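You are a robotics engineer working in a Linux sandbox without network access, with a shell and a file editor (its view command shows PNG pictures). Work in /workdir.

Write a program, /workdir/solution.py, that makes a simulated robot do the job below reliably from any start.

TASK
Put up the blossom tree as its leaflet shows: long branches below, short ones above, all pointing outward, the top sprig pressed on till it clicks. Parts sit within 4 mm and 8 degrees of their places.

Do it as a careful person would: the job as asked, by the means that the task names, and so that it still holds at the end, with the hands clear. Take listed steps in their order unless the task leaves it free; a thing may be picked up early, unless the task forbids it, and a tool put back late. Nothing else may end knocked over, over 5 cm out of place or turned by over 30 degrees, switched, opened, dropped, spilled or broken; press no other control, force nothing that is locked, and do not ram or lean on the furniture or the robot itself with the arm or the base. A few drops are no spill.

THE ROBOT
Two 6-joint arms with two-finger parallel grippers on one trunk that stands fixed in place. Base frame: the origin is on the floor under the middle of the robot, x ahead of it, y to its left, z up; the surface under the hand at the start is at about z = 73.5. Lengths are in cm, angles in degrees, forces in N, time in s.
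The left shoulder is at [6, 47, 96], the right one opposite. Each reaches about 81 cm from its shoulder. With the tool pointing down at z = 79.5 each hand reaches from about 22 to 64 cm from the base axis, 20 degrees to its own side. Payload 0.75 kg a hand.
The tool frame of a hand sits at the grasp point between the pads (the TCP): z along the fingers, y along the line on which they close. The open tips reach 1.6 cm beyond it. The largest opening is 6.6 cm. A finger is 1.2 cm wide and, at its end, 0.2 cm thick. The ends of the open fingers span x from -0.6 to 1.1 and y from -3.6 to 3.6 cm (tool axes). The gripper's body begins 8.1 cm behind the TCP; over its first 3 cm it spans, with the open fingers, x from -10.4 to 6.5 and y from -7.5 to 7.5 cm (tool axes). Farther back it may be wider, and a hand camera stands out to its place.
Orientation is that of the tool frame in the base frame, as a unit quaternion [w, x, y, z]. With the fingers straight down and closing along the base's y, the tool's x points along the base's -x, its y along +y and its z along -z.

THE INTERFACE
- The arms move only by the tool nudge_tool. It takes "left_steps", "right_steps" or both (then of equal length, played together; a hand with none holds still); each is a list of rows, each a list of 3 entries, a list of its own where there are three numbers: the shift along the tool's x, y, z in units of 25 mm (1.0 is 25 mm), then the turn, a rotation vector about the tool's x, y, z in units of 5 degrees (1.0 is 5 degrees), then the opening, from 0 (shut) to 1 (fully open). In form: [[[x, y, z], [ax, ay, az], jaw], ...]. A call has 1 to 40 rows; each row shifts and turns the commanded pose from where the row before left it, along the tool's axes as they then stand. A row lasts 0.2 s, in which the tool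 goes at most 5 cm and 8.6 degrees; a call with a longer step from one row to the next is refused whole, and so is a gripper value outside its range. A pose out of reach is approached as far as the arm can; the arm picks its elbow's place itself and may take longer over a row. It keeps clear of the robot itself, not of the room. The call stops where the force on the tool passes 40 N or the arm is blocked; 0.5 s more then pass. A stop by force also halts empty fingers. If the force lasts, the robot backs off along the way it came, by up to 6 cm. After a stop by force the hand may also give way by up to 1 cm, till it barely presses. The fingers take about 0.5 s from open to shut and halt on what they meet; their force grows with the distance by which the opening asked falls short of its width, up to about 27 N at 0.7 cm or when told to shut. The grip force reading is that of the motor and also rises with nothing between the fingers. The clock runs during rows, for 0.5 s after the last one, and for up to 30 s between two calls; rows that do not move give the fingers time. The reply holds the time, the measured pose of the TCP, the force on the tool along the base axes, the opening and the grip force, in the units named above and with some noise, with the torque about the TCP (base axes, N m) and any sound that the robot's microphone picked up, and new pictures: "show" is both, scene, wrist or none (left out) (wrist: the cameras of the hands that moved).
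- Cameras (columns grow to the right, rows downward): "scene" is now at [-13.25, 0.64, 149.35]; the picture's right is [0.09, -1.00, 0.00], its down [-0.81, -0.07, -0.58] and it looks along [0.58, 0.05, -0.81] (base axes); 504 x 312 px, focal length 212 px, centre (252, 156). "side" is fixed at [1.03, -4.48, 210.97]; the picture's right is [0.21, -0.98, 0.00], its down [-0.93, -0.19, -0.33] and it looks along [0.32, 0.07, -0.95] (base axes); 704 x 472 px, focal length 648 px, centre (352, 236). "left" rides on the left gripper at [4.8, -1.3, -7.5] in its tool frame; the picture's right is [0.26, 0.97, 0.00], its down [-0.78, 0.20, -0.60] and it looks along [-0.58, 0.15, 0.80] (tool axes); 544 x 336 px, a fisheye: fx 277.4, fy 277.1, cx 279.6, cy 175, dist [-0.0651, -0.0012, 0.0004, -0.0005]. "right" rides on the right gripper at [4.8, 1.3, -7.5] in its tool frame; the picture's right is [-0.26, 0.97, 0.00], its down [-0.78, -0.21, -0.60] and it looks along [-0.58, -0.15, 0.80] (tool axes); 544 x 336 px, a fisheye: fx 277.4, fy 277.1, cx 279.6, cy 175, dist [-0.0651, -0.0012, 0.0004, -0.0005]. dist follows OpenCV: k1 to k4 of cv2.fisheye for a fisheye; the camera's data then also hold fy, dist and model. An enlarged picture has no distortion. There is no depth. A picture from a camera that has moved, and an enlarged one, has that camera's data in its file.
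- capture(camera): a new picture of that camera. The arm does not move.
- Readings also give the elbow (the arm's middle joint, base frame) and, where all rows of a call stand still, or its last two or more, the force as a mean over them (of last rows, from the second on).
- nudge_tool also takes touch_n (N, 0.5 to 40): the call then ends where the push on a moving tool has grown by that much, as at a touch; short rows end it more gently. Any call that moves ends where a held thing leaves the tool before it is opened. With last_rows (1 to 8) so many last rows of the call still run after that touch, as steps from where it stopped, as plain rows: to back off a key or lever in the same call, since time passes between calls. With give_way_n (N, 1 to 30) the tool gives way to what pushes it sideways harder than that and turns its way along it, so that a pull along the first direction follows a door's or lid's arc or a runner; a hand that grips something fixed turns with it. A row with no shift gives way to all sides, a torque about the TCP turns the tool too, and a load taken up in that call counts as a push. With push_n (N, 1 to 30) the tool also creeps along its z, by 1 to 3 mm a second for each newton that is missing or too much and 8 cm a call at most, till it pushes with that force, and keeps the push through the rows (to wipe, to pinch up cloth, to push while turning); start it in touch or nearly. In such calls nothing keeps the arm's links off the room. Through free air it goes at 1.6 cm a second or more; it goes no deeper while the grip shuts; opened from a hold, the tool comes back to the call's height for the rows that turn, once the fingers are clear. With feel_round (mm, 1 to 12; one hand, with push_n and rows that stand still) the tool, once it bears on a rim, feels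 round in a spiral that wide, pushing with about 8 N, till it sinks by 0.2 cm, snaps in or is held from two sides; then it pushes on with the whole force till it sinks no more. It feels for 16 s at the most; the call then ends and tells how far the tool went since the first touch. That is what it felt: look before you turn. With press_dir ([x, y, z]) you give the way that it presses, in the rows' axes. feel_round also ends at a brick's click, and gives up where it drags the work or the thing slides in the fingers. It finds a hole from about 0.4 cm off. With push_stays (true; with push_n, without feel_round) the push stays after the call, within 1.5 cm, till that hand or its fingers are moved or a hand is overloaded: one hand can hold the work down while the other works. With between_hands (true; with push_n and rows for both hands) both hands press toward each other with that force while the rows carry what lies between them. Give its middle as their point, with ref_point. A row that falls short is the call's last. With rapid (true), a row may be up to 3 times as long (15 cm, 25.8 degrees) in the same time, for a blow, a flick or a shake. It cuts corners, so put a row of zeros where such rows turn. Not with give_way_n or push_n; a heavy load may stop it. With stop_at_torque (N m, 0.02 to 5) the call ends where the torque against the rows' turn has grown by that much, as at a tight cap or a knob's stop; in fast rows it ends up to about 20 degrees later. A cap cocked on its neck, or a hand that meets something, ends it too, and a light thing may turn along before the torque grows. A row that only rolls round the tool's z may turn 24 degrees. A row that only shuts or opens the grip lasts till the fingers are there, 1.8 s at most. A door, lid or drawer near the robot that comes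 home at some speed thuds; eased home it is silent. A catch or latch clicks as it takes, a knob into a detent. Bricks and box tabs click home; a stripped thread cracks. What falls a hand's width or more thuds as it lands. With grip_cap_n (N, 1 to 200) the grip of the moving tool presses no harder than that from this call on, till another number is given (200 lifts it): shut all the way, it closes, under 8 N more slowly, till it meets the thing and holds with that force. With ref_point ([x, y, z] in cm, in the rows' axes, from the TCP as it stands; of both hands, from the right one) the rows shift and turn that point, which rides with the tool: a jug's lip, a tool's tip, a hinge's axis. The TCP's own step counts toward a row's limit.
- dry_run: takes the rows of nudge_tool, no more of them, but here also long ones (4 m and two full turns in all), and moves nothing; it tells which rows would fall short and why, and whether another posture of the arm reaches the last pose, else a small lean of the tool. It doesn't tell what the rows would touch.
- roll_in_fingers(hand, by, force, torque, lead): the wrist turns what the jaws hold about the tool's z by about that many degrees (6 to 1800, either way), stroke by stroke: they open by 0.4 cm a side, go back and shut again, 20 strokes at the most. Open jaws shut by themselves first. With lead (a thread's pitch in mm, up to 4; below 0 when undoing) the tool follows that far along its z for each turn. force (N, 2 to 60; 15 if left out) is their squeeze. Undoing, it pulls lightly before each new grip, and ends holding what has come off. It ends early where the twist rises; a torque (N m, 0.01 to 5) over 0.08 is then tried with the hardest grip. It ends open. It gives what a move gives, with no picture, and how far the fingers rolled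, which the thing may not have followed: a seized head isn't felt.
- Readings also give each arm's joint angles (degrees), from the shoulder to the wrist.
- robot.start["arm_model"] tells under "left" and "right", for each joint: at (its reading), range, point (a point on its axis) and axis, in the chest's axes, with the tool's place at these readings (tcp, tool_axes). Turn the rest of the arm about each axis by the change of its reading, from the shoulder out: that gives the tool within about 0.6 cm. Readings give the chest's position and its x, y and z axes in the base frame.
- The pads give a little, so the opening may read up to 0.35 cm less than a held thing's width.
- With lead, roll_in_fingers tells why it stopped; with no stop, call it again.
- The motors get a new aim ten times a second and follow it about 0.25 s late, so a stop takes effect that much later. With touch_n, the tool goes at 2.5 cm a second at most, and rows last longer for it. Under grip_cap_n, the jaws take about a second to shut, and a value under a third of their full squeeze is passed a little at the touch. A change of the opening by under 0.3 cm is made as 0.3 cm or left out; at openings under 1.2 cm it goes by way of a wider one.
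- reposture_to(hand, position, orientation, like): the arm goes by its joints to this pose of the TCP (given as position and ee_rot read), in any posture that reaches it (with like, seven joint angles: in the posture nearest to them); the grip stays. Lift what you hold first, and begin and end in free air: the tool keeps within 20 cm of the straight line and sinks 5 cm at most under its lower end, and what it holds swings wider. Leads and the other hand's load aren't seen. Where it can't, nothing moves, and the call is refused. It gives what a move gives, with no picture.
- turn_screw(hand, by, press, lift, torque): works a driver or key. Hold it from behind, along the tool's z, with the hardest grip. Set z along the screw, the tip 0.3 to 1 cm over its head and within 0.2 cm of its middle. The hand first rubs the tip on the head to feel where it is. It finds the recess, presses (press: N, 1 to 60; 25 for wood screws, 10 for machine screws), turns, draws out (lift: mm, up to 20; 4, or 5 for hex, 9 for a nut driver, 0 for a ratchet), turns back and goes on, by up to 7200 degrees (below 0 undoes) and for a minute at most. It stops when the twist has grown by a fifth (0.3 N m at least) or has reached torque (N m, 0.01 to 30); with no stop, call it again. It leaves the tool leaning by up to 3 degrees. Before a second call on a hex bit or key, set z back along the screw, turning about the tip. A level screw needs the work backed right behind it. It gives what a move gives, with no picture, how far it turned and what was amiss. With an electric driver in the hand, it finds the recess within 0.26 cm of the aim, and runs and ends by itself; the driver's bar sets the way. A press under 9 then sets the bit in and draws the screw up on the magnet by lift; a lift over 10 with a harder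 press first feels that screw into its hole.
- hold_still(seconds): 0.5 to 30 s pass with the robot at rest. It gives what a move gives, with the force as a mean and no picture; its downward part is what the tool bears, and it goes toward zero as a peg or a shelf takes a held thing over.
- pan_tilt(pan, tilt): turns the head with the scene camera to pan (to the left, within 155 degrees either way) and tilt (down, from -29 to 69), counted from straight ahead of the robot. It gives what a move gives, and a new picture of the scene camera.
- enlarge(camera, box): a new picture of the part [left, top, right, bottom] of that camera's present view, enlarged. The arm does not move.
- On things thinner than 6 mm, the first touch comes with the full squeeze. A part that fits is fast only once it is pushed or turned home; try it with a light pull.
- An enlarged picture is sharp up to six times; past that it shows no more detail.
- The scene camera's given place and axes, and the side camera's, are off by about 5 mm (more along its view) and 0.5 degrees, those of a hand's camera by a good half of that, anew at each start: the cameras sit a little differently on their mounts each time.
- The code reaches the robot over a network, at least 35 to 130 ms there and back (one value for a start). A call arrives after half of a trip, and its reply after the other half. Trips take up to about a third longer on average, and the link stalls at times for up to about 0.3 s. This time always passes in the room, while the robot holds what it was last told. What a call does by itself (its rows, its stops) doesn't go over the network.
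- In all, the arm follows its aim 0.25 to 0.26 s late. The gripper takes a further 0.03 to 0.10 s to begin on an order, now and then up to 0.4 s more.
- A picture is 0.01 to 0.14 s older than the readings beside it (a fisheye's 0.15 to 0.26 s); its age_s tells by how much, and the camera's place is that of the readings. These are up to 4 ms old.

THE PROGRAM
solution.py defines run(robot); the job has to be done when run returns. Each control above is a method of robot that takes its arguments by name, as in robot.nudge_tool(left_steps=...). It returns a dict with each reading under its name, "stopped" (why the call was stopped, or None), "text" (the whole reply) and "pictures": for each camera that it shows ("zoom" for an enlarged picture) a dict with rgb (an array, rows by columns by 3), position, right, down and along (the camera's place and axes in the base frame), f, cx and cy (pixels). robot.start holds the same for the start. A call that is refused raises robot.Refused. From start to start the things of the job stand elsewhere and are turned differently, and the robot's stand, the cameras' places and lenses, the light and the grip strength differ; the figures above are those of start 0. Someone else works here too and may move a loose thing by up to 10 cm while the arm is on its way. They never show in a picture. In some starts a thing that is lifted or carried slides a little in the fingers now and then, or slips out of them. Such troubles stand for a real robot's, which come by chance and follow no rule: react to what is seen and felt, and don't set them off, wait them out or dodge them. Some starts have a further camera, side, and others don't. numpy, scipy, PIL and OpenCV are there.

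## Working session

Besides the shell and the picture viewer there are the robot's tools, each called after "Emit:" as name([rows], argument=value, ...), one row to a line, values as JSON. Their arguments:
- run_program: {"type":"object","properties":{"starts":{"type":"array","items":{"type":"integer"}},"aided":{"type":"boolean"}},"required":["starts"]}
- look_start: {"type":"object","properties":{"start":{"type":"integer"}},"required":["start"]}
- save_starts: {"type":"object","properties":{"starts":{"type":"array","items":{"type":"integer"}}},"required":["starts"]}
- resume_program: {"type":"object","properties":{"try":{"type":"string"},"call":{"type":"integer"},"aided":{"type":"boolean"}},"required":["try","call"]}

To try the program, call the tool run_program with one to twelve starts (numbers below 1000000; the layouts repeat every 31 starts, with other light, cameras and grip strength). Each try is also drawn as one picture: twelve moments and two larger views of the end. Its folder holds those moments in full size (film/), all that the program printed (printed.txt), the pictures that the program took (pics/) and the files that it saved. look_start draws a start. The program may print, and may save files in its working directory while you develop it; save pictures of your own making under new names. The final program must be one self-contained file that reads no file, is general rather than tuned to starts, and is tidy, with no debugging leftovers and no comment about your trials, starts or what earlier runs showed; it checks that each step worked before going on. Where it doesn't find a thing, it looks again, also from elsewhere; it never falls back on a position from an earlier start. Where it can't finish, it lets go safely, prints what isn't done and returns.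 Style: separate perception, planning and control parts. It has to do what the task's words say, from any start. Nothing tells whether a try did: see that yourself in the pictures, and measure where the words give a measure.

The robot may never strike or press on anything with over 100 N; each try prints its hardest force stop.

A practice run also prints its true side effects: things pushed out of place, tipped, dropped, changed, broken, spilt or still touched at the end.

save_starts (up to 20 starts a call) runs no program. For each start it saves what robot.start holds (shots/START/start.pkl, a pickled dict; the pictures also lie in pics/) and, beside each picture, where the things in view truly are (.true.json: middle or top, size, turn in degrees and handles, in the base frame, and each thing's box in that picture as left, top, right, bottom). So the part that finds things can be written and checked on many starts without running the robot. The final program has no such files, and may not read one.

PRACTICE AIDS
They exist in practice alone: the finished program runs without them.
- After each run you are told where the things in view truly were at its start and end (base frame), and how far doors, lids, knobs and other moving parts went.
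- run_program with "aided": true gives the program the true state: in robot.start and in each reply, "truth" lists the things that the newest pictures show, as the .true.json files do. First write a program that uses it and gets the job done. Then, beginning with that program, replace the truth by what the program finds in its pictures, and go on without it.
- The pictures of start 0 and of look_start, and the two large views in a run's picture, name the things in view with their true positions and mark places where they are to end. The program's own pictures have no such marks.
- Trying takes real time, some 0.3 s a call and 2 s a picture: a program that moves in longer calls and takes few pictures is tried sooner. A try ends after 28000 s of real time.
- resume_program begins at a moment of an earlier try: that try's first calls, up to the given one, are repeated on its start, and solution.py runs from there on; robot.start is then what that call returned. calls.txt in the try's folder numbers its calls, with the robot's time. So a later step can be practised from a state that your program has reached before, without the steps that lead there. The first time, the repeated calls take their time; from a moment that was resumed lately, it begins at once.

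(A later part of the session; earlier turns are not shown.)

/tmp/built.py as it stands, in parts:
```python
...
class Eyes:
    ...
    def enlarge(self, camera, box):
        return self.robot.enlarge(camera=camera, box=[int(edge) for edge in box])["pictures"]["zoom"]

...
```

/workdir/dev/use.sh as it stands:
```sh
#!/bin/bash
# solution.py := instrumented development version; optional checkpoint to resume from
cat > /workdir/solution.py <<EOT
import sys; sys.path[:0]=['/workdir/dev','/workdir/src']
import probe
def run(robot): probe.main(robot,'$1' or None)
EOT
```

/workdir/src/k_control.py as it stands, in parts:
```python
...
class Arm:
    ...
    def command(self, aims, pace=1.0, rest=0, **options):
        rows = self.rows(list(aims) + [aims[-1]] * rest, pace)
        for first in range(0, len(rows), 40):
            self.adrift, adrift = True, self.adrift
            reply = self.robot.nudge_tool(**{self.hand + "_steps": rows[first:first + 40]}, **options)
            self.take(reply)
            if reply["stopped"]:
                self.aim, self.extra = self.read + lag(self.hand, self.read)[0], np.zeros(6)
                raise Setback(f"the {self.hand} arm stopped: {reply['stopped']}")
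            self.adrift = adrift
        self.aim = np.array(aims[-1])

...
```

Emit:
run_program(starts=[311,314,317,320,323,326,329,331,332,335,338,340], aided=false)

```text
start 311: the program ran to its end; ended at 1023 s after 593 calls; force stops 0; side effects: none; picture: runs/051_start311/film.png
truly, at the start (base frame, cm): blue glazed pot middle [54.0, -4.1, 77.1], turned -107.0 degrees; tree trunk middle [34.8, -12.1, 79.8], turned -85.0 degrees; long branch middle [36.2, 18.9, 78.8], turned 88.0 degrees; long branch middle [45.4, 18.6, 78.8], turned 88.0 degrees; long branch middle [54.6, 18.4, 78.8], turned 88.0 degrees; long branch middle [63.8, 18.1, 78.8], turned 88.0 degrees; short branch middle [63.9, -21.6, 76.4], turned 143.0 degrees; short branch middle [38.0, -26.0, 75.5], turned 97.0 degrees; short branch middle [53.6, -19.2, 76.3], turned -93.0 degrees; top sprig middle [43.2, -11.5, 75.5], turned -108.0 degrees
truly, at the end (base frame, cm): blue glazed pot middle [53.9, -4.1, 77.1], turned -107.0 degrees; tree trunk middle [53.9, -4.1, 85.0], turned -16.0 degrees; long branch middle [48.9, 5.1, 86.4], turned 119.0 degrees; long branch middle [63.1, 0.9, 87.2], turned 29.0 degrees; long branch middle [44.8, -9.1, 87.4], turned -151.0 degrees; long branch middle [59.0, -13.2, 86.6], turned -61.0 degrees; short branch middle [50.2, -8.7, 91.9], turned -126.0 degrees; short branch middle [59.6, -6.0, 91.5], turned -16.0 degrees; short branch middle [53.7, 1.9, 92.3], turned 94.0 degrees; top sprig middle [54.0, -3.8, 95.8], turned 76.0 degrees
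truly, parts that move: red gift box right front ear turns from 90 (shut) to 0 (open) degrees: -0 at the start, -0 to -0 on the way, -0 at the end; red gift box front wall turns from 90 (shut) to 0 (open) degrees: 0 at the start, 0 to 0 on the way, 0 at the end; red gift box left lid wing turns from 90 (shut) to 0 (open) degrees: 0 at the start, 0 to 0 on the way, 0 at the end; red gift box left back ear turns from 90 (shut) to 0 (open) degrees: 0 at the start, 0 to 0 on the way, 0 at the end; red gift box lid turns from 90 (shut) to 0 (open) degrees: -0 at the start, -0 to -0 on the way, -0 at the end; red gift box back wall turns from 90 (shut) to 0 (open) degrees: -0 at the start, -0 to -0 on the way, -0 at the end; red gift box left front ear turns from 90 (shut) to 0 (open) degrees: -0 at the start, -0 to -0 on the way, -0 at the end; red gift box left outer wall turns from 90 (shut) to 0 (open) degrees: 0 at the start, 0 to 0 on the way, 0 at the end
The tree stands, and the sprig has clicked on.

start 314: the program ran to its end; ended at 1072 s after 584 calls; force stops 0; side effects: none; picture: runs/051_start314/film.png
truly, at the start (base frame, cm): blue glazed pot middle [56.6, -32.9, 77.1], turned -120.0 degrees; tree trunk middle [43.1, -8.2, 82.9], turned -89.0 degrees; long branch middle [37.1, 8.0, 75.4], turned -99.0 degrees; long branch middle [50.0, 11.8, 78.8], turned 91.0 degrees; long branch middle [59.2, 12.0, 78.8], turned 91.0 degrees; long branch middle [68.4, 12.1, 78.8], turned 91.0 degrees; short branch middle [41.3, -20.3, 75.8], turned 41.0 degrees; short branch middle [42.0, -39.6, 75.5], turned -114.0 degrees; short branch middle [76.1, -33.9, 76.0], turned 105.0 degrees; top sprig middle [51.2, -16.2, 75.5], turned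 180.0 degrees
truly, at the end (base frame, cm): blue glazed pot middle [56.7, -32.8, 77.1], turned -120.0 degrees; tree trunk middle [56.7, -32.8, 85.0], turned -119.0 degrees; long branch middle [46.6, -35.7, 86.6], turned -164.0 degrees; long branch middle [66.7, -29.9, 86.4], turned 16.0 degrees; long branch middle [53.8, -22.8, 87.4], turned 106.0 degrees; long branch middle [59.5, -42.8, 87.2], turned -74.0 degrees; short branch middle [52.9, -28.2, 91.9], turned 131.0 degrees; short branch middle [53.6, -37.9, 91.5], turned -119.0 degrees; short branch middle [62.5, -34.0, 92.3], turned -9.0 degrees; top sprig middle [56.5, -32.6, 95.8], turned 114.0 degrees
truly, parts that move: red gift box front wall turns from 90 (shut) to 0 (open) degrees: 0 at the start, 0 to 0 on the way, 0 at the end; red gift box left front ear turns from 90 (shut) to 0 (open) degrees: -0 at the start, -0 to -0 on the way, -0 at the end; red gift box right front ear turns from 90 (shut) to 0 (open) degrees: -0 at the start, -0 to -0 on the way, -0 at the end; red gift box left back ear turns from 90 (shut) to 0 (open) degrees: 0 at the start, 0 to 0 on the way, 0 at the end; red gift box left outer wall turns from 90 (shut) to 0 (open) degrees: 0 at the start, 0 to 0 on the way, 0 at the end; red gift box left wall top turns from 90 (shut) to 0 (open) degrees: -0 at the start, -0 to -0 on the way, -0 at the end; red gift box left lid wing turns from 90 (shut) to 0 (open) degrees: 0 at the start, 0 to 0 on the way, 0 at the end; red gift box right outer wall turns from 90 (shut) to 0 (open) degrees: 0 at the start, 0 to 0 on the way, 0 at the end
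Setback: the short or its seat has moved.
The tree stands, and the sprig has clicked on.

start 317: the program ran to its end; ended at 904 s after 497 calls; force stops 0; side effects: none; picture: runs/051_start317/film.png
truly, at the start (base frame, cm): blue glazed pot middle [49.3, 2.2, 77.1], turned -176.0 degrees; tree trunk middle [32.5, 2.5, 82.7], turned 138.0 degrees; long branch middle [32.0, 17.6, 78.8], turned 87.0 degrees; long branch middle [41.2, 17.0, 78.8], turned 87.0 degrees; long branch middle [50.4, 16.5, 78.8], turned 87.0 degrees; long branch middle [59.6, 15.9, 78.8], turned 87.0 degrees; short branch middle [28.9, -21.7, 77.2], turned 84.0 degrees; short branch middle [36.0, -16.8, 76.0], turned 44.0 degrees; short branch middle [46.6, -35.5, 75.5], turned -69.0 degrees; top sprig middle [50.5, -9.6, 75.5], turned -3.0 degrees; blossom tree work board middle [56.3, -3.8, 75.4], turned -93.0 degrees
truly, at the end (base frame, cm): blue glazed pot middle [49.2, 2.2, 77.1], turned -176.0 degrees; tree trunk middle [49.2, 2.2, 85.0], turned 4.0 degrees; long branch middle [42.4, -5.7, 87.4], turned -131.0 degrees; long branch middle [57.1, -4.6, 86.6], turned -41.0 degrees; long branch middle [41.4, 9.0, 86.4], turned 139.0 degrees; long branch middle [56.1, 10.1, 87.2], turned 49.0 degrees; short branch middle [55.2, 2.4, 91.5], turned 4.0 degrees; short branch middle [47.4, -3.4, 91.9], turned -106.0 degrees; short branch middle [47.0, 7.8, 92.3], turned 114.0 degrees; top sprig middle [49.2, 2.5, 95.8], turned 85.0 degrees
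Setback: the short has moved.
The tree stands, and the sprig has clicked on.

start 320: the program ran to its end; ended at 809 s after 485 calls; force stops 0; side effects: none; picture: runs/051_start320/film.png
truly, at the start (base frame, cm): blue glazed pot middle [54.8, 5.0, 77.1], turned -98.0 degrees; tree trunk middle [31.4, -9.3, 82.7], turned 86.0 degrees; long branch middle [34.4, 6.9, 76.0], turned -42.0 degrees; long branch middle [40.2, 29.9, 75.4], turned -98.0 degrees; long branch middle [48.6, 19.2, 78.8], turned 90.0 degrees; long branch middle [57.8, 19.2, 78.8], turned 90.0 degrees; short branch middle [37.4, -30.1, 75.3], turned -160.0 degrees; short branch middle [46.3, -15.7, 77.0], turned -17.0 degrees; short branch middle [46.5, -30.8, 75.5], turned 3.0 degrees; top sprig middle [53.6, -11.4, 75.5], turned -116.0 degrees; blossom tree work board middle [55.7, -0.7, 75.4], turned -90.0 degrees
truly, at the end (base frame, cm): blue glazed pot middle [54.8, 5.0, 77.1], turned -98.0 degrees; tree trunk middle [54.8, 5.0, 85.0], turned 82.0 degrees; long branch middle [61.1, -3.3, 87.4], turned -53.0 degrees; long branch middle [46.5, -1.3, 86.4], turned -143.0 degrees; long branch middle [48.6, 13.4, 87.2], turned 127.0 degrees; long branch middle [63.1, 11.3, 86.6], turned 37.0 degrees; short branch middle [60.0, 2.0, 91.9], turned -28.0 degrees; short branch middle [55.9, 10.9, 91.5], turned 82.0 degrees; short branch middle [48.9, 4.0, 92.3], turned -168.0 degrees; top sprig middle [54.6, 5.0, 95.8], turned 178.0 degrees
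The tree stands, and the sprig has clicked on.

start 323: the program ran to its end; ended at 1069 s after 590 calls; force stops 0; side effects: none; picture: runs/051_start323/film.png
truly, at the start (base frame, cm): blue glazed pot middle [60.2, -7.2, 77.1], turned -3.0 degrees; tree trunk middle [41.0, -5.8, 82.7], turned -159.0 degrees; long branch middle [33.1, 19.9, 75.4], turned -119.0 degrees; long branch middle [42.4, 25.7, 75.3], turned 69.0 degrees; long branch middle [53.6, 7.2, 75.9], turned 97.0 degrees; long branch middle [63.9, 25.1, 75.8], turned 126.0 degrees; short branch middle [36.6, -24.6, 76.4], turned 86.0 degrees; short branch middle [43.8, -20.6, 78.7], turned -88.0 degrees; short branch middle [52.3, -20.3, 78.7], turned -88.0 degrees; top sprig middle [38.4, 5.0, 75.5], turned 92.0 degrees; blossom tree work board middle [59.9, -1.5, 75.4], turned -88.0 degrees
truly, at the end (base frame, cm): blue glazed pot middle [53.0, -8.2, 77.1], turned -5.0 degrees; tree trunk middle [53.0, -8.2, 85.0], turned 84.0 degrees; long branch middle [46.4, -0.1, 87.2], turned 129.0 degrees; long branch middle [44.9, -14.8, 86.4], turned -141.0 degrees; long branch middle [61.0, -1.6, 86.6], turned 39.0 degrees; long branch middle [59.6, -16.3, 87.4], turned -51.0 degrees; short branch middle [47.1, -9.5, 92.3], turned -166.0 degrees; short branch middle [58.3, -11.0, 91.9], turned -26.0 degrees; short branch middle [53.8, -2.3, 91.5], turned 84.0 degrees; top sprig middle [53.1, -8.0, 95.8], turned 47.0 degrees
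truly, parts that move: red gift box right front ear turns from 90 (shut) to 0 (open) degrees: -0 at the start, -0 to -0 on the way, -0 at the end; red gift box front wall turns from 90 (shut) to 0 (open) degrees: 0 at the start, 0 to 0 on the way, 0 at the end; red gift box left front ear turns from 90 (shut) to 0 (open) degrees: -0 at the start, -0 to -0 on the way, -0 at the end
The tree stands, and the sprig has clicked on.

start 326: the program ran to its end; ended at 1050 s after 599 calls; force stops 0; side effects: none; picture: runs/051_start326/film.png
truly, at the start (base frame, cm): blue glazed pot middle [61.3, -14.5, 77.1], turned -23.0 degrees; tree trunk middle [40.4, -10.1, 82.7], turned 11.0 degrees; long branch middle [36.0, 16.6, 78.8], turned 88.0 degrees; long branch middle [46.0, 20.8, 75.6], turned 103.0 degrees; long branch middle [54.4, 16.0, 78.8], turned 88.0 degrees; long branch middle [54.8, 27.9, 75.1], turned -36.0 degrees; short branch middle [32.6, -30.0, 76.3], turned -29.0 degrees; short branch middle [52.8, 1.8, 76.4], turned 86.0 degrees; short branch middle [36.7, 1.3, 76.4], turned 38.0 degrees; top sprig middle [50.9, -32.1, 75.2], turned -26.0 degrees; blossom tree work board middle [60.9, -4.1, 75.4], turned -92.0 degrees
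truly, at the end (base frame, cm): blue glazed pot middle [48.0, -6.6, 77.1], turned -23.0 degrees; tree trunk middle [48.0, -6.6, 85.0], turned -24.0 degrees; long branch middle [44.3, 3.1, 86.4], turned 111.0 degrees; long branch middle [57.7, -2.8, 87.2], turned 21.0 degrees; long branch middle [51.8, -16.3, 86.6], turned -69.0 degrees; long branch middle [38.3, -10.4, 87.4], turned -159.0 degrees; short branch middle [53.4, -9.2, 91.5], turned -24.0 degrees; short branch middle [48.7, -0.7, 92.3], turned 86.0 degrees; short branch middle [43.8, -10.8, 91.9], turned -134.0 degrees; top sprig middle [48.2, -6.4, 95.8], turned 61.0 degrees
truly, parts that move: red gift box left front ear turns from 90 (shut) to 0 (open) degrees: -0 at the start, -0 to -0 on the way, -0 at the end; red gift box front wall turns from 90 (shut) to 0 (open) degrees: 0 at the start, 0 to 0 on the way, 0 at the end; red gift box right front ear turns from 90 (shut) to 0 (open) degrees: -0 at the start, -0 to -0 on the way, -0 at the end
Setback: the right arm stopped: stopped in row 4 (right hand): the held thing left the tool; the commanded pose is now the measured one.
Setback: the long and its seat can't be made out together.
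Setback: the long and its seat can't be made out together.
The tree stands, and the sprig has clicked on.

start 329: the program ran to its end; ended at 1325 s after 718 calls; force stops 0; side effects: none; picture: runs/051_start329/film.png
truly, at the start (base frame, cm): blue glazed pot middle [63.9, -15.2, 77.1], turned 75.0 degrees; tree trunk middle [53.0, 1.5, 78.8], turned -65.0 degrees; long branch middle [35.5, 18.1, 75.4], turned 116.0 degrees; long branch middle [43.3, 19.0, 75.4], turned 44.0 degrees; long branch middle [54.8, 12.0, 78.8], turned 92.0 degrees; long branch middle [64.0, 12.3, 78.8], turned 92.0 degrees; short branch middle [36.2, -29.0, 76.0], turned 128.0 degrees; short branch middle [50.0, -29.5, 76.4], turned 108.0 degrees; short branch middle [58.0, -33.7, 76.3], turned -100.0 degrees; top sprig middle [47.8, -18.7, 75.5], turned -148.0 degrees; blossom tree work board middle [62.4, -7.7, 75.4], turned -88.0 degrees
truly, at the end (base frame, cm): blue glazed pot middle [55.2, -12.8, 77.1], turned 104.0 degrees; tree trunk middle [55.2, -12.9, 85.0], turned 14.0 degrees; long branch middle [60.5, -3.9, 87.2], turned 59.0 degrees; long branch middle [46.2, -7.6, 86.4], turned 149.0 degrees; long branch middle [49.9, -21.9, 87.4], turned -121.0 degrees; long branch middle [64.2, -18.2, 86.6], turned -31.0 degrees; short branch middle [54.4, -18.8, 91.9], turned -96.0 degrees; short branch middle [61.1, -11.6, 91.5], turned 14.0 degrees; short branch middle [52.0, -7.8, 92.3], turned 124.0 degrees; top sprig middle [55.1, -12.6, 95.8], turned 108.0 degrees
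truly, parts that move: red gift box left front ear turns from 90 (shut) to 0 (open) degrees: -0 at the start, -0 to -0 on the way, -0 at the end; red gift box front wall turns from 90 (shut) to 0 (open) degrees: 0 at the start, 0 to 0 on the way, 0 at the end; red gift box right front ear turns from 90 (shut) to 0 (open) degrees: -0 at the start, -0 to -0 on the way, -0 at the end
Setback: the tree is not where it was slid to.
Setback: the left hand was held up on its way.
Setback: the short does not go in.
The tree stands, and the sprig has clicked on.

start 331: the program ran to its end; ended at 961 s after 565 calls; force stops 0; side effects: none; picture: runs/051_start331/film.png
truly, at the start (base frame, cm): blue glazed pot middle [50.7, -6.2, 77.1], turned 26.0 degrees; tree trunk middle [33.6, 1.7, 82.7], turned 164.0 degrees; long branch middle [30.5, 16.6, 78.8], turned 90.0 degrees; long branch middle [39.7, 16.6, 78.8], turned 90.0 degrees; long branch middle [48.9, 16.5, 78.8], turned 90.0 degrees; long branch middle [62.0, 12.9, 75.9], turned 102.0 degrees; short branch middle [36.3, -14.7, 76.4], turned 47.0 degrees; short branch middle [21.5, -35.0, 75.1], turned -129.0 degrees; short branch middle [39.4, -24.0, 76.4], turned -153.0 degrees; top sprig middle [55.3, -22.4, 75.5], turned 89.0 degrees; blossom tree work board middle [55.9, -3.5, 75.4], turned -90.0 degrees
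truly, at the end (base frame, cm): blue glazed pot middle [50.7, -6.3, 77.1], turned 26.0 degrees; tree trunk middle [50.8, -6.3, 85.0], turned 27.0 degrees; long branch middle [47.6, -16.2, 87.4], turned -108.0 degrees; long branch middle [60.7, -9.5, 86.6], turned -18.0 degrees; long branch middle [40.8, -3.1, 86.4], turned 162.0 degrees; long branch middle [53.9, 3.6, 87.2], turned 72.0 degrees; short branch middle [46.5, -2.1, 92.3], turned 137.0 degrees; short branch middle [51.3, -12.2, 91.9], turned -83.0 degrees; short branch middle [56.2, -3.8, 91.5], turned 27.0 degrees; top sprig middle [50.7, -6.0, 95.8], turned 101.0 degrees
The tree stands, and the sprig has clicked on.

start 332: the program ran to its end; ended at 736 s after 435 calls; force stops 0; side effects: none; picture: runs/051_start332/film.png
truly, at the start (base frame, cm): blue glazed pot middle [48.0, 3.1, 77.1], turned 58.0 degrees; tree trunk middle [31.5, 17.0, 78.8], turned 2.0 degrees; long branch middle [33.3, 27.6, 75.4], turned 124.0 degrees; long branch middle [40.4, 21.4, 78.8], turned 92.0 degrees; long branch middle [49.6, 21.7, 78.8], turned 92.0 degrees; long branch middle [60.3, 29.6, 75.3], turned 80.0 degrees; short branch middle [60.0, -15.2, 76.4], turned 161.0 degrees; short branch middle [26.1, -8.1, 75.3], turned -172.0 degrees; short branch middle [41.0, -10.8, 75.8], turned 42.0 degrees; top sprig middle [51.2, -25.2, 75.5], turned -48.0 degrees; blossom tree work board middle [57.4, 2.0, 75.4], turned -88.0 degrees
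truly, at the end (base frame, cm): blue glazed pot middle [48.0, 3.1, 77.1], turned 58.0 degrees; tree trunk middle [48.0, 3.1, 85.0], turned -121.0 degrees; long branch middle [58.1, 5.7, 86.4], turned 14.0 degrees; long branch middle [45.4, 13.2, 87.4], turned 104.0 degrees; long branch middle [37.9, 0.5, 86.6], turned -166.0 degrees; long branch middle [50.6, -7.0, 87.2], turned -76.0 degrees; short branch middle [44.8, -1.9, 91.5], turned -121.0 degrees; short branch middle [53.8, 1.8, 92.3], turned -11.0 degrees; short branch middle [44.4, 7.9, 91.9], turned 129.0 degrees; top sprig middle [47.9, 3.4, 95.8], turned 104.0 degrees
The tree stands, and the sprig has clicked on.

start 335: the program ran to its end; ended at 871 s after 525 calls; force stops 0; side effects: none; picture: runs/051_start335/film.png
truly, at the start (base frame, cm): blue glazed pot middle [51.4, 4.6, 77.1], turned 170.0 degrees; tree trunk middle [36.2, 8.1, 82.7], turned -65.0 degrees; long branch middle [31.5, 27.0, 75.5], turned 87.0 degrees; long branch middle [41.6, 22.2, 78.8], turned 89.0 degrees; long branch middle [50.8, 22.0, 78.8], turned 89.0 degrees; long branch middle [60.0, 21.7, 78.8], turned 89.0 degrees; short branch middle [28.5, -17.1, 76.0], turned 91.0 degrees; short branch middle [44.0, -19.9, 76.4], turned 107.0 degrees; short branch middle [51.9, -28.3, 75.9], turned -93.0 degrees; top sprig middle [42.1, -7.8, 75.5], turned -159.0 degrees; blossom tree work board middle [57.5, 1.9, 75.4], turned -91.0 degrees
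truly, at the end (base frame, cm): blue glazed pot middle [51.4, 4.6, 77.1], turned 170.0 degrees; tree trunk middle [51.4, 4.7, 85.0], turned 80.0 degrees; long branch middle [42.9, -1.3, 86.4], turned -145.0 degrees; long branch middle [45.4, 13.2, 87.2], turned 125.0 degrees; long branch middle [57.4, -3.9, 87.4], turned -55.0 degrees; long branch middle [60.0, 10.6, 86.6], turned 35.0 degrees; short branch middle [56.5, 1.5, 91.9], turned -30.0 degrees; short branch middle [45.5, 3.9, 92.3], turned -170.0 degrees; short branch middle [52.7, 10.5, 91.5], turned 80.0 degrees; top sprig middle [51.2, 4.8, 95.8], turned 146.0 degrees
Setback: the left arm stopped: stopped in row 11 (left hand): the held thing left the tool; the commanded pose is now the measured one.
The tree stands, and the sprig has clicked on.

start 338: the program ran to its end; ended at 1209 s after 670 calls; force stops 0; side effects: none; picture: runs/051_start338/film.png
truly, at the start (base frame, cm): blue glazed pot middle [46.6, -6.5, 77.1], turned -124.0 degrees; tree trunk middle [36.3, -35.6, 81.8], turned -85.0 degrees; long branch middle [26.0, 10.4, 76.5], turned -112.0 degrees; long branch middle [24.3, -6.2, 76.6], turned -132.0 degrees; long branch middle [50.7, 12.6, 78.8], turned 90.0 degrees; long branch middle [59.9, 12.6, 78.8], turned 90.0 degrees; short branch middle [55.6, -21.4, 76.4], turned -72.0 degrees; short branch middle [40.7, -27.9, 76.0], turned 144.0 degrees; short branch middle [49.4, -25.8, 78.7], turned -90.0 degrees; top sprig middle [58.1, -31.3, 75.5], turned 178.0 degrees; blossom tree work board middle [57.7, -7.3, 75.4], turned -90.0 degrees
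truly, at the end (base frame, cm): blue glazed pot middle [46.6, -6.4, 77.1], turned -124.0 degrees; tree trunk middle [46.6, -6.4, 85.0], turned -34.0 degrees; long branch middle [36.3, -8.4, 87.4], turned -169.0 degrees; long branch middle [48.6, -16.6, 86.6], turned -79.0 degrees; long branch middle [44.6, 3.8, 86.4], turned 101.0 degrees; long branch middle [56.8, -4.5, 87.2], turned 11.0 degrees; short branch middle [51.4, -9.9, 91.5], turned -34.0 degrees; short branch middle [48.2, -0.7, 92.3], turned 76.0 degrees; short branch middle [41.6, -9.7, 91.9], turned -144.0 degrees; top sprig middle [46.7, -6.2, 95.8], turned 56.0 degrees
Setback: the fingers missed the long.
Setback: the right arm stopped: stopped in row 6 (right hand): the held thing left the tool; the commanded pose is now the measured one.
Setback: the right arm stopped: stopped in row 15 (right hand): the held thing left the tool; the commanded pose is now the measured one.
The tree stands, and the sprig has clicked on.

start 340: the program ran to its end; ended at 865 s after 473 calls; force stops 1, the hardest at 43 N; side effects: mai trunk on the floor; mai branch3 on the floor; picture: runs/051_start340/film.png
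truly, at the start (base frame, cm): blue glazed pot middle [59.7, -11.5, 77.1], turned 164.0 degrees; tree trunk middle [43.6, -1.3, 82.7], turned -30.0 degrees; long branch middle [34.0, 13.9, 78.8], turned 90.0 degrees; long branch middle [43.2, 13.9, 78.8], turned 90.0 degrees; long branch middle [57.1, 6.5, 77.1], turned -71.0 degrees; long branch middle [58.3, 27.1, 75.1], turned 147.0 degrees; short branch middle [30.4, -6.7, 75.9], turned 129.0 degrees; short branch middle [34.0, -34.5, 75.8], turned -158.0 degrees; short branch middle [56.2, -38.5, 75.5], turned -27.0 degrees; top sprig middle [38.4, -15.7, 75.5], turned -141.0 degrees; blossom tree work board middle [59.5, -6.0, 75.4], turned -90.0 degrees
truly, at the end (base frame, cm): blue glazed pot middle [49.3, -6.7, 77.1], turned 91.0 degrees; tree trunk middle [67.3, 70.6, 4.0], turned 35.0 degrees; long branch middle [34.0, 13.9, 78.8], turned 90.0 degrees; long branch middle [43.2, 13.9, 78.8], turned 90.0 degrees; long branch middle [57.1, 6.5, 77.1], turned -71.0 degrees; long branch middle [25.3, 96.1, 1.5], turned 25.0 degrees; short branch middle [30.4, -6.7, 75.9], turned 129.0 degrees; short branch middle [34.0, -34.6, 75.8], turned -158.0 degrees; short branch middle [56.2, -38.5, 75.5], turned -27.0 degrees; top sprig middle [38.4, -15.7, 75.5], turned -141.0 degrees
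truly, parts that move: red gift box left front ear turns from 90 (shut) to 0 (open) degrees: -0 at the start, -0 to -0 on the way, -0 at the end; red gift box front wall turns from 90 (shut) to 0 (open) degrees: 0 at the start, 0 to 0 on the way, 0 at the end; red gift box right front ear turns from 90 (shut) to 0 (open) degrees: -0 at the start, -0 to -0 on the way, -0 at the end
Setback: the long does not go in.
Setback: the left arm stopped: stopped in row 26 (left hand): the force on the tool passed its limit at 43 N (the readings are from after the stop); the commanded pose is now the measured one.
Setback: the left arm did not get where it was sent.
Setback: the long has slipped out of the left hand.
Giving up: not found: trunk.
Not mounted: long, long, long, long, short, short, short, sprig
```

View /workdir/runs/051_start340/film.png

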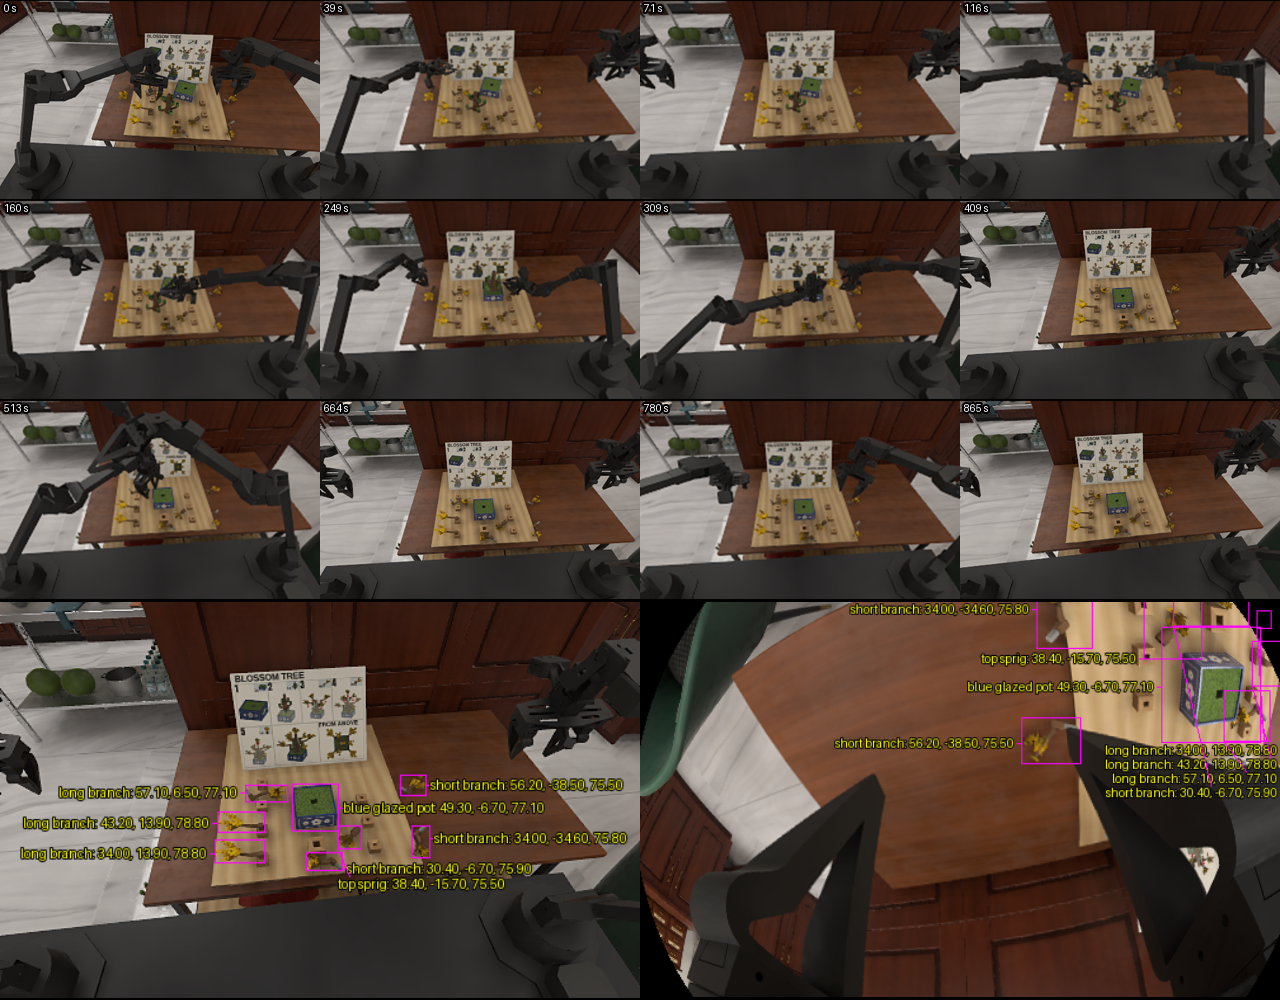

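```bash
cd /workdir; awk '{k=$4; if(k!=p){if(p!="")printf "%s-%s %s(%ss) | ",a,l,p,t; a=$1} p=k; l=$1; t=$2} END{print ""}' runs/051_start340/calls.txt | tr '|' '\n' | awk -F- '$1>125 && $1<290' | tr '\n' '|' | sed 's/nudge_tool/N/g; s/enlarge/E/g'; ls runs/051_start340/film
```

```text
 128-129 E(258.4s) | 130-132 N(275.2s) | 133-135 E(275.4s) | 136-136 N(277.2s) | 137-139 E(277.5s) | 140-145 N(288.0s) | 146-148 E(288.2s) | 149-149 N(290.2s) | 150-152 E(290.5s) | 153-158 N(300.8s) | 159-161 E(301.1s) | 162-162 N(302.9s) | 163-165 E(303.1s) | 166-171 N(313.9s) | 172-174 E(314.2s) | 175-175 N(316.0s) | 176-178 E(316.3s) | 179-183 N(325.1s) | 184-186 E(325.3s) | 187-189 N(332.8s) | 190-190 reposture_to(333.7s) | 191-192 N(341.1s) | 193-193 reposture_to(342.0s) | 194-195 N(344.8s) | 196-196 reposture_to(345.8s) | 197-200 N(359.2s) | 201-201 pan_tilt(360.3s) | 202-210 E(361.1s) | 211-211 N(368.3s) | 212-212 E(368.4s) | 213-213 N(370.9s) | 214-214 E(371.0s) | 215-215 N(375.0s) | 216-216 E(375.1s) | 217-217 N(377.8s) | 218-218 E(377.9s) | 219-219 N(380.3s) | 220-220 E(380.4s) | 221-221 N(383.7s) | 222-222 E(383.8s) | 223-223 N(386.4s) | 224-224 E(386.5s) | 225-225 N(391.5s) | 226-226 E(391.6s) | 227-227 N(394.7s) | 228-228 E(394.8s) | 229-229 N(397.0s) | 230-230 E(397.1s) | 231-231 N(399.9s) | 232-232 E(400.0s) | 233-233 N(402.0s) | 234-234 E(402.1s) | 235-236 N(407.9s) | 237-237 pan_tilt(409.0s) | 238-246 E(409.8s) | 247-247 N(418.8s) | 248-248 E(418.9s) | 249-249 N(422.1s) | 250-250 E(422.2s) | 251-251 N(426.8s) | 252-252 E(426.9s) | 253-253 N(430.7s) | 254-254 E(430.8s) | 255-255 N(434.6s) | 256-256 E(434.7s) | 257-257 N(439.9s) | 258-258 E(440.0s) | 259-259 N(444.1s) | 260-260 E(444.2s) | 261-261 N(446.6s) | 262-262 E(446.7s) | 263-263 N(453.0s) | 264-264 E(453.1s) | 265-265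 N(457.0s) | 266-266 E(457.1s) | 267-267 N(463.2s) | 268-268 E(463.3s) | 269-269 N(466.9s) | 270-270 E(467.0s) | 271-271 N(473.6s) | 272-272 E(473.6s) | 273-273 N(476.1s) | 274-274 E(476.2s) | 275-275 N(486.9s) | 276-276 E(487.0s) | 277-277 N(489.7s) | 278-278 E(489.8s) | 279-279 N(493.1s) | 280-280 E(493.2s) | 281-281 N(495.3s) | 282-282 E(495.4s) | 283-283 reposture_to(496.9s) | 284-284 N(499.7s) | 285-285 E(499.8s) | 286-286 reposture_to(501.8s) | 287-287 N(504.4s) | 288-288 E(504.5s) | 289-290 N(518.0s) |00_0s.png
01_39s.png
02_71s.png
03_116s.png
04_160s.png
05_249s.png
06_309s.png
07_409s.png
08_513s.png
09_664s.png
10_780s.png
11_865s.png
```

```bash
cd /workdir; dev/use.sh; cat > dev/q.py <<'E'
import cv2,numpy as np,glob
d='/workdir/runs/051_start340/pics/'
f=sorted(glob.glob(d+'1[3-8]*_zoom.png')); print([x[-12:-9] for x in f])
n=[int(x[-12:-9]) for x in f]
g=[f[i:i+3] for i in range(0,len(f)-2)  if (i==0 or n[i]-n[i-1]>1) and n[i+2]-n[i]==2]
pick=[g[0],g[2],g[-1]]
im=np.vstack([np.hstack([cv2.resize(cv2.imread(x),(400,400)) for x in r]) for r in pick]); cv2.imwrite('/tmp/m.png',(255*(im/255.)**0.7).astype(np.uint8)); print([r[0][-12:-9] for r in pick])
E
dev/py dev/q.py
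```

```text
['130', '143', '144', '147', '153', '154', '159', '160', '161', '164', '165', '166', '173', '174', '175', '177', '178', '179', '187', '188', '189']
['159', '173', '187']
```

View /tmp/m.png

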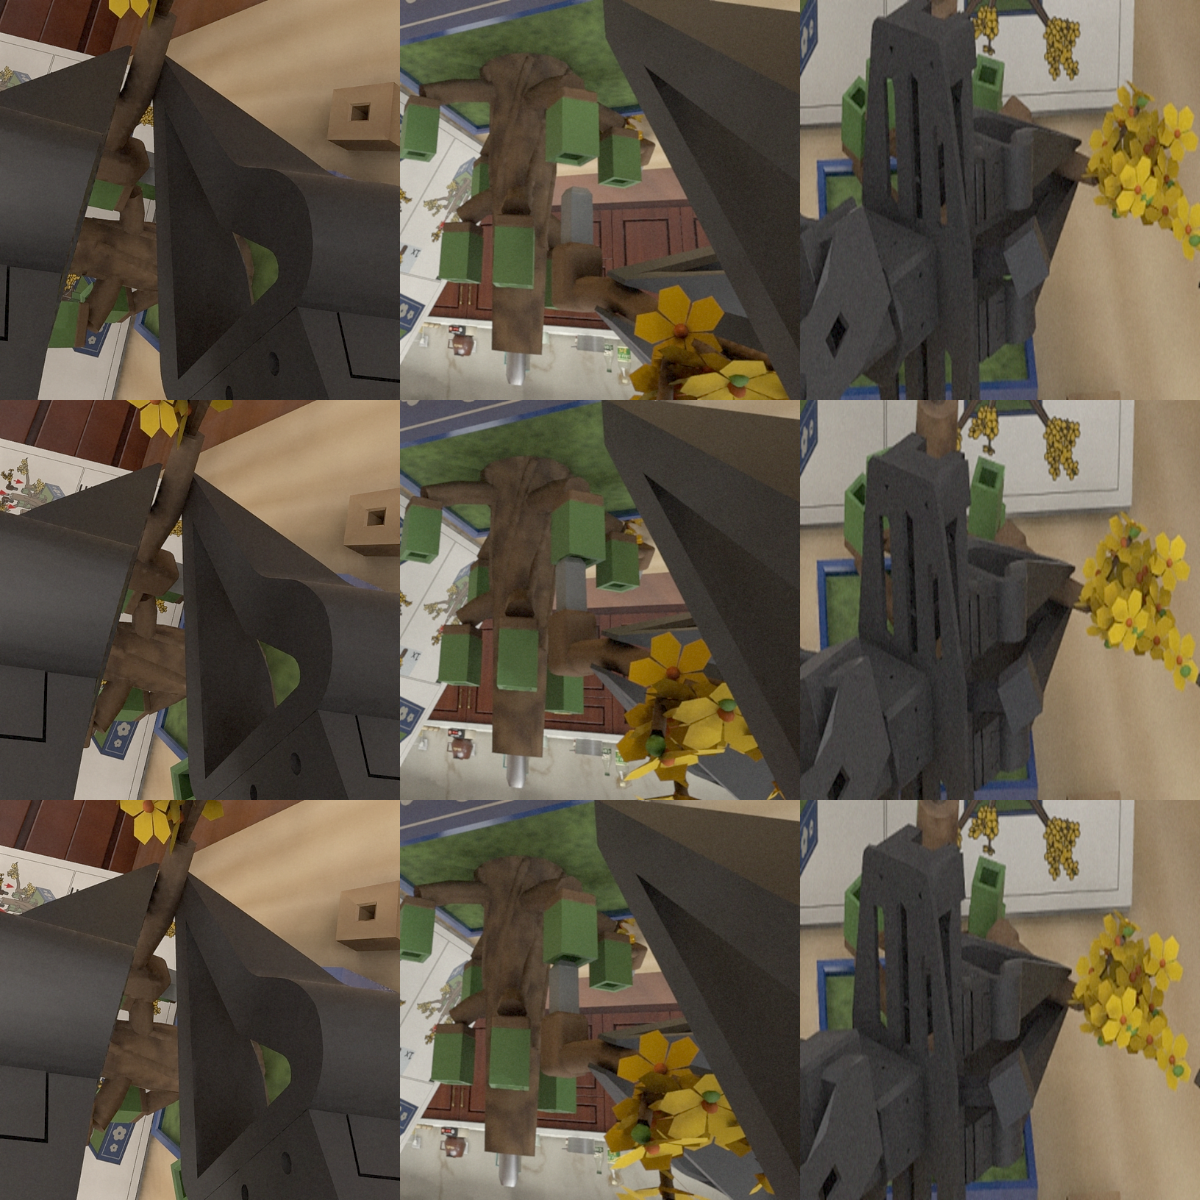

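Emit:
run_program(starts=[340])

```text
start 340: the program ran to its end; ended at 1075 s after 608 calls; force stops 0; side effects: none; picture: runs/052_start340/film.png
truly, at the start (base frame, cm): blue glazed pot middle [59.7, -11.5, 77.1], turned 164.0 degrees; tree trunk middle [43.6, -1.3, 82.7], turned -30.0 degrees; long branch middle [34.0, 13.9, 78.8], turned 90.0 degrees; long branch middle [43.2, 13.9, 78.8], turned 90.0 degrees; long branch middle [57.1, 6.5, 77.1], turned -71.0 degrees; long branch middle [58.3, 27.1, 75.1], turned 147.0 degrees; short branch middle [30.4, -6.7, 75.9], turned 129.0 degrees; short branch middle [34.0, -34.5, 75.8], turned -158.0 degrees; short branch middle [56.2, -38.5, 75.5], turned -27.0 degrees; top sprig middle [38.4, -15.7, 75.5], turned -141.0 degrees; blossom tree work board middle [59.5, -6.0, 75.4], turned -90.0 degrees
truly, at the end (base frame, cm): blue glazed pot middle [56.4, -12.0, 77.1], turned -180.0 degrees; tree trunk middle [56.4, -12.0, 85.0], turned -1.0 degrees; long branch middle [49.0, -4.6, 86.4], turned 134.0 degrees; long branch middle [63.8, -4.7, 87.2], turned 44.0 degrees; long branch middle [63.7, -19.5, 86.6], turned -46.0 degrees; long branch middle [48.9, -19.3, 87.4], turned -136.0 degrees; short branch middle [54.0, -17.5, 91.9], turned -111.0 degrees; short branch middle [62.3, -12.3, 91.5], turned -1.0 degrees; short branch middle [54.6, -6.3, 92.3], turned 109.0 degrees; top sprig middle [56.4, -11.8, 95.8], turned 90.0 degrees
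truly, parts that move: red gift box right front ear turns from 90 (shut) to 0 (open) degrees: -0 at the start, -0 to -0 on the way, -0 at the end; red gift box front wall turns from 90 (shut) to 0 (open) degrees: 0 at the start, 0 to 0 on the way, 0 at the end; red gift box left front ear turns from 90 (shut) to 0 (open) degrees: -0 at the start, -0 to -0 on the way, -0 at the end
DONE
off 0.00/0.0 0.00/0.0 0.00/0.0 0.00/0.0 0.00/0.0 0.00/0.0 0.00/0.0 0.00/0.0 cpu 137 wall 1101
```

```bash
cd /workdir; cat > solution.py <<'E'
import numpy as np, cv2
def run(robot):
    s=robot.start
    for h in ('left','right'): print(h,s[h+'_position'],s[h+'_joint angles'],s[h+'_ft_force'],s[h+'_grip_width'])
    def zoom(cam,P,r,tag):
        p=robot.capture(camera=cam)['pictures'][cam]; d=np.array(P)-p['position']; z=d@p['along']
        u,v,k=p['cx']+p['f']*(d@p['right'])/z,p['cy']+p['f']*(d@p['down'])/z,p['f']*r/z
        H,W=p['rgb'].shape[:2]
        q=robot.enlarge(camera=cam,box=[max(u-k,0),max(v-k,0),min(u+k,W),min(v+k,H)]); cv2.imwrite(f'{tag}.png',q['pictures']['zoom']['rgb'][:,:,::-1])
    for cam in ('scene','side'):
        try: zoom(cam,[53,-11,87],15,cam)
        except robot.Refused as e: print(e)
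    cv2.imwrite('right.png',robot.capture(camera='right')['pictures']['right']['rgb'][:,:,::-1])
    cv2.imwrite('left.png',robot.capture(camera='left')['pictures']['left']['rgb'][:,:,::-1])
E
sed -n 186,200p runs/051_start340/calls.txt | tr '\n' '|'
```

```text
186 325.3 s enlarge|187 327.0 s nudge_tool|188 329.4 s nudge_tool|189 332.8 s nudge_tool|190 333.7 s reposture_to|191 339.9 s nudge_tool|192 341.1 s nudge_tool|193 342.0 s reposture_to|194 343.6 s nudge_tool|195 344.8 s nudge_tool|196 345.8 s reposture_to|197 351.8 s nudge_tool|198 353.0 s nudge_tool|199 354.4 s nudge_tool|200 359.2 s nudge_tool|
```

Emit:
resume_program(try="051_start340", call=186)

```text
start 340: the program ran to its end; ended at 326 s after 6 calls; force stops 0; side effects: mai branch3 is still touched; picture: runs/053_start340/film.png
truly, at the start (base frame, cm): blue glazed pot middle [59.7, -11.5, 77.1], turned 164.0 degrees; tree trunk middle [43.6, -1.3, 82.7], turned -30.0 degrees; long branch middle [34.0, 13.9, 78.8], turned 90.0 degrees; long branch middle [43.2, 13.9, 78.8], turned 90.0 degrees; long branch middle [57.1, 6.5, 77.1], turned -71.0 degrees; long branch middle [58.3, 27.1, 75.1], turned 147.0 degrees; short branch middle [30.4, -6.7, 75.9], turned 129.0 degrees; short branch middle [34.0, -34.5, 75.8], turned -158.0 degrees; short branch middle [56.2, -38.5, 75.5], turned -27.0 degrees; top sprig middle [38.4, -15.7, 75.5], turned -141.0 degrees; blossom tree work board middle [59.5, -6.0, 75.4], turned -90.0 degrees
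truly, at the end (base frame, cm): blue glazed pot middle [56.5, -11.8, 77.1], turned 179.0 degrees; tree trunk middle [56.4, -11.9, 85.1], turned -2.0 degrees; long branch middle [34.0, 13.9, 78.8], turned 90.0 degrees; long branch middle [43.2, 13.9, 78.8], turned 90.0 degrees; long branch middle [57.1, 6.5, 77.1], turned -71.0 degrees; long branch middle [49.0, -18.8, 89.4], turned -138.0 degrees; short branch middle [30.4, -6.7, 75.9], turned 129.0 degrees; short branch middle [34.0, -34.5, 75.8], turned -158.0 degrees; short branch middle [56.2, -38.5, 75.5], turned -27.0 degrees; top sprig middle [38.4, -15.7, 75.5], turned -141.0 degrees; blossom tree work board middle [59.5, -6.0, 75.4], turned -90.0 degrees; blossom tree leaflet middle [79.4, -6.0, 87.7], turned -90.0 degrees
truly, parts that move: red gift box left front ear turns from 90 (shut) to 0 (open) degrees: -0 at the start, -0 to -0 on the way, -0 at the end; red gift box front wall turns from 90 (shut) to 0 (open) degrees: 0 at the start, 0 to 0 on the way, 0 at the end
left [48.68, -16.58, 90.32] [58.1, 62.4, 0.0, 50.9, 25.3, -17.9, 89.5] [-5.9, 7.4, 5.7] 0.78
right [51.35, -26.45, 88.17] [17.9, 19.4, 0.0, 106.3, 35.0, 29.1, -79.6] [-0.5, -0.3, 0.7] 6.6
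```

Emit:
resume_program(try="051_start340", call=190)

```text
start 340: the program ran to its end; ended at 334 s after 6 calls; force stops 0; side effects: mai branch3 is still touched; picture: runs/054_start340/film.png
truly, at the start (base frame, cm): blue glazed pot middle [59.7, -11.5, 77.1], turned 164.0 degrees; tree trunk middle [43.6, -1.3, 82.7], turned -30.0 degrees; long branch middle [34.0, 13.9, 78.8], turned 90.0 degrees; long branch middle [43.2, 13.9, 78.8], turned 90.0 degrees; long branch middle [57.1, 6.5, 77.1], turned -71.0 degrees; long branch middle [58.3, 27.1, 75.1], turned 147.0 degrees; short branch middle [30.4, -6.7, 75.9], turned 129.0 degrees; short branch middle [34.0, -34.5, 75.8], turned -158.0 degrees; short branch middle [56.2, -38.5, 75.5], turned -27.0 degrees; top sprig middle [38.4, -15.7, 75.5], turned -141.0 degrees; blossom tree work board middle [59.5, -6.0, 75.4], turned -90.0 degrees
truly, at the end (base frame, cm): blue glazed pot middle [55.1, -10.4, 77.1], turned 166.0 degrees; tree trunk middle [55.1, -10.4, 85.0], turned -16.0 degrees; long branch middle [34.0, 13.9, 78.8], turned 90.0 degrees; long branch middle [43.2, 13.9, 78.8], turned 90.0 degrees; long branch middle [57.1, 6.5, 77.1], turned -71.0 degrees; long branch middle [46.1, -15.0, 89.6], turned -150.0 degrees; short branch middle [30.4, -6.7, 75.9], turned 129.0 degrees; short branch middle [34.0, -34.5, 75.8], turned -158.0 degrees; short branch middle [56.2, -38.5, 75.5], turned -27.0 degrees; top sprig middle [38.4, -15.7, 75.5], turned -141.0 degrees; blossom tree work board middle [59.5, -6.0, 75.4], turned -90.0 degrees; blossom tree leaflet middle [79.4, -6.0, 87.7], turned -90.0 degrees
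left [45.76, -13.3, 90.65] [58.6, 52.5, 0.0, 70.7, 16.4, -26.9, 99.2] [-0.3, -0.9, 0.4] 0.78
right [30.08, -46.61, 110.02] [2.4, -29.8, 0.0, 111.1, -1.8, 86.6, 7.0] [3.9, 0.5, 2.7] 6.6
```

Emit:
resume_program(try="051_start340", call=191)

```text
start 340: the program ran to its end; ended at 340 s after 6 calls; force stops 1, the hardest at 43 N; side effects: mai branch3 is still touched; picture: runs/055_start340/film.png
truly, at the start (base frame, cm): blue glazed pot middle [59.7, -11.5, 77.1], turned 164.0 degrees; tree trunk middle [43.6, -1.3, 82.7], turned -30.0 degrees; long branch middle [34.0, 13.9, 78.8], turned 90.0 degrees; long branch middle [43.2, 13.9, 78.8], turned 90.0 degrees; long branch middle [57.1, 6.5, 77.1], turned -71.0 degrees; long branch middle [58.3, 27.1, 75.1], turned 147.0 degrees; short branch middle [30.4, -6.7, 75.9], turned 129.0 degrees; short branch middle [34.0, -34.5, 75.8], turned -158.0 degrees; short branch middle [56.2, -38.5, 75.5], turned -27.0 degrees; top sprig middle [38.4, -15.7, 75.5], turned -141.0 degrees; blossom tree work board middle [59.5, -6.0, 75.4], turned -90.0 degrees
truly, at the end (base frame, cm): blue glazed pot middle [44.9, -2.9, 77.1], turned 104.0 degrees; tree trunk middle [44.6, -2.9, 85.1], turned -75.0 degrees; long branch middle [34.0, 13.9, 78.8], turned 90.0 degrees; long branch middle [43.2, 13.9, 78.8], turned 90.0 degrees; long branch middle [57.1, 6.5, 77.1], turned -71.0 degrees; long branch middle [35.2, 2.1, 87.7], turned 150.0 degrees; short branch middle [30.4, -6.7, 75.9], turned 129.0 degrees; short branch middle [34.0, -34.5, 75.8], turned -158.0 degrees; short branch middle [56.2, -38.5, 75.5], turned -27.0 degrees; top sprig middle [38.4, -15.7, 75.5], turned -141.0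 degrees; blossom tree work board middle [59.5, -6.0, 75.4], turned -90.0 degrees; blossom tree leaflet middle [79.4, -6.0, 87.7], turned -90.0 degrees; red gift box right front ear middle [38.6, -4.5, 43.5], turned to -0.0 degrees (shut 90.0, open 0.0); red gift box front wall middle [38.4, 7.0, 43.5], turned to 0.0 degrees (shut 90.0, open 0.0)
truly, parts that move: red gift box right front ear turns from 90 (shut) to 0 (open) degrees: -0 at the start, -0 to -0 on the way, -0 at the end; red gift box front wall turns from 90 (shut) to 0 (open) degrees: 0 at the start, 0 to 0 on the way, 0 at the end
left [36.57, -0.69, 85.05] [54.3, 46.2, 0.0, 58.6, 9.1, 70.2, 32.0] [0.6, -1.1, 4.7] 0.31
right [30.03, -46.64, 109.97] [2.4, -29.9, 0.0, 111.3, -1.8, 86.6, 7.0] [1.5, -0.4, 1.8] 6.6
```

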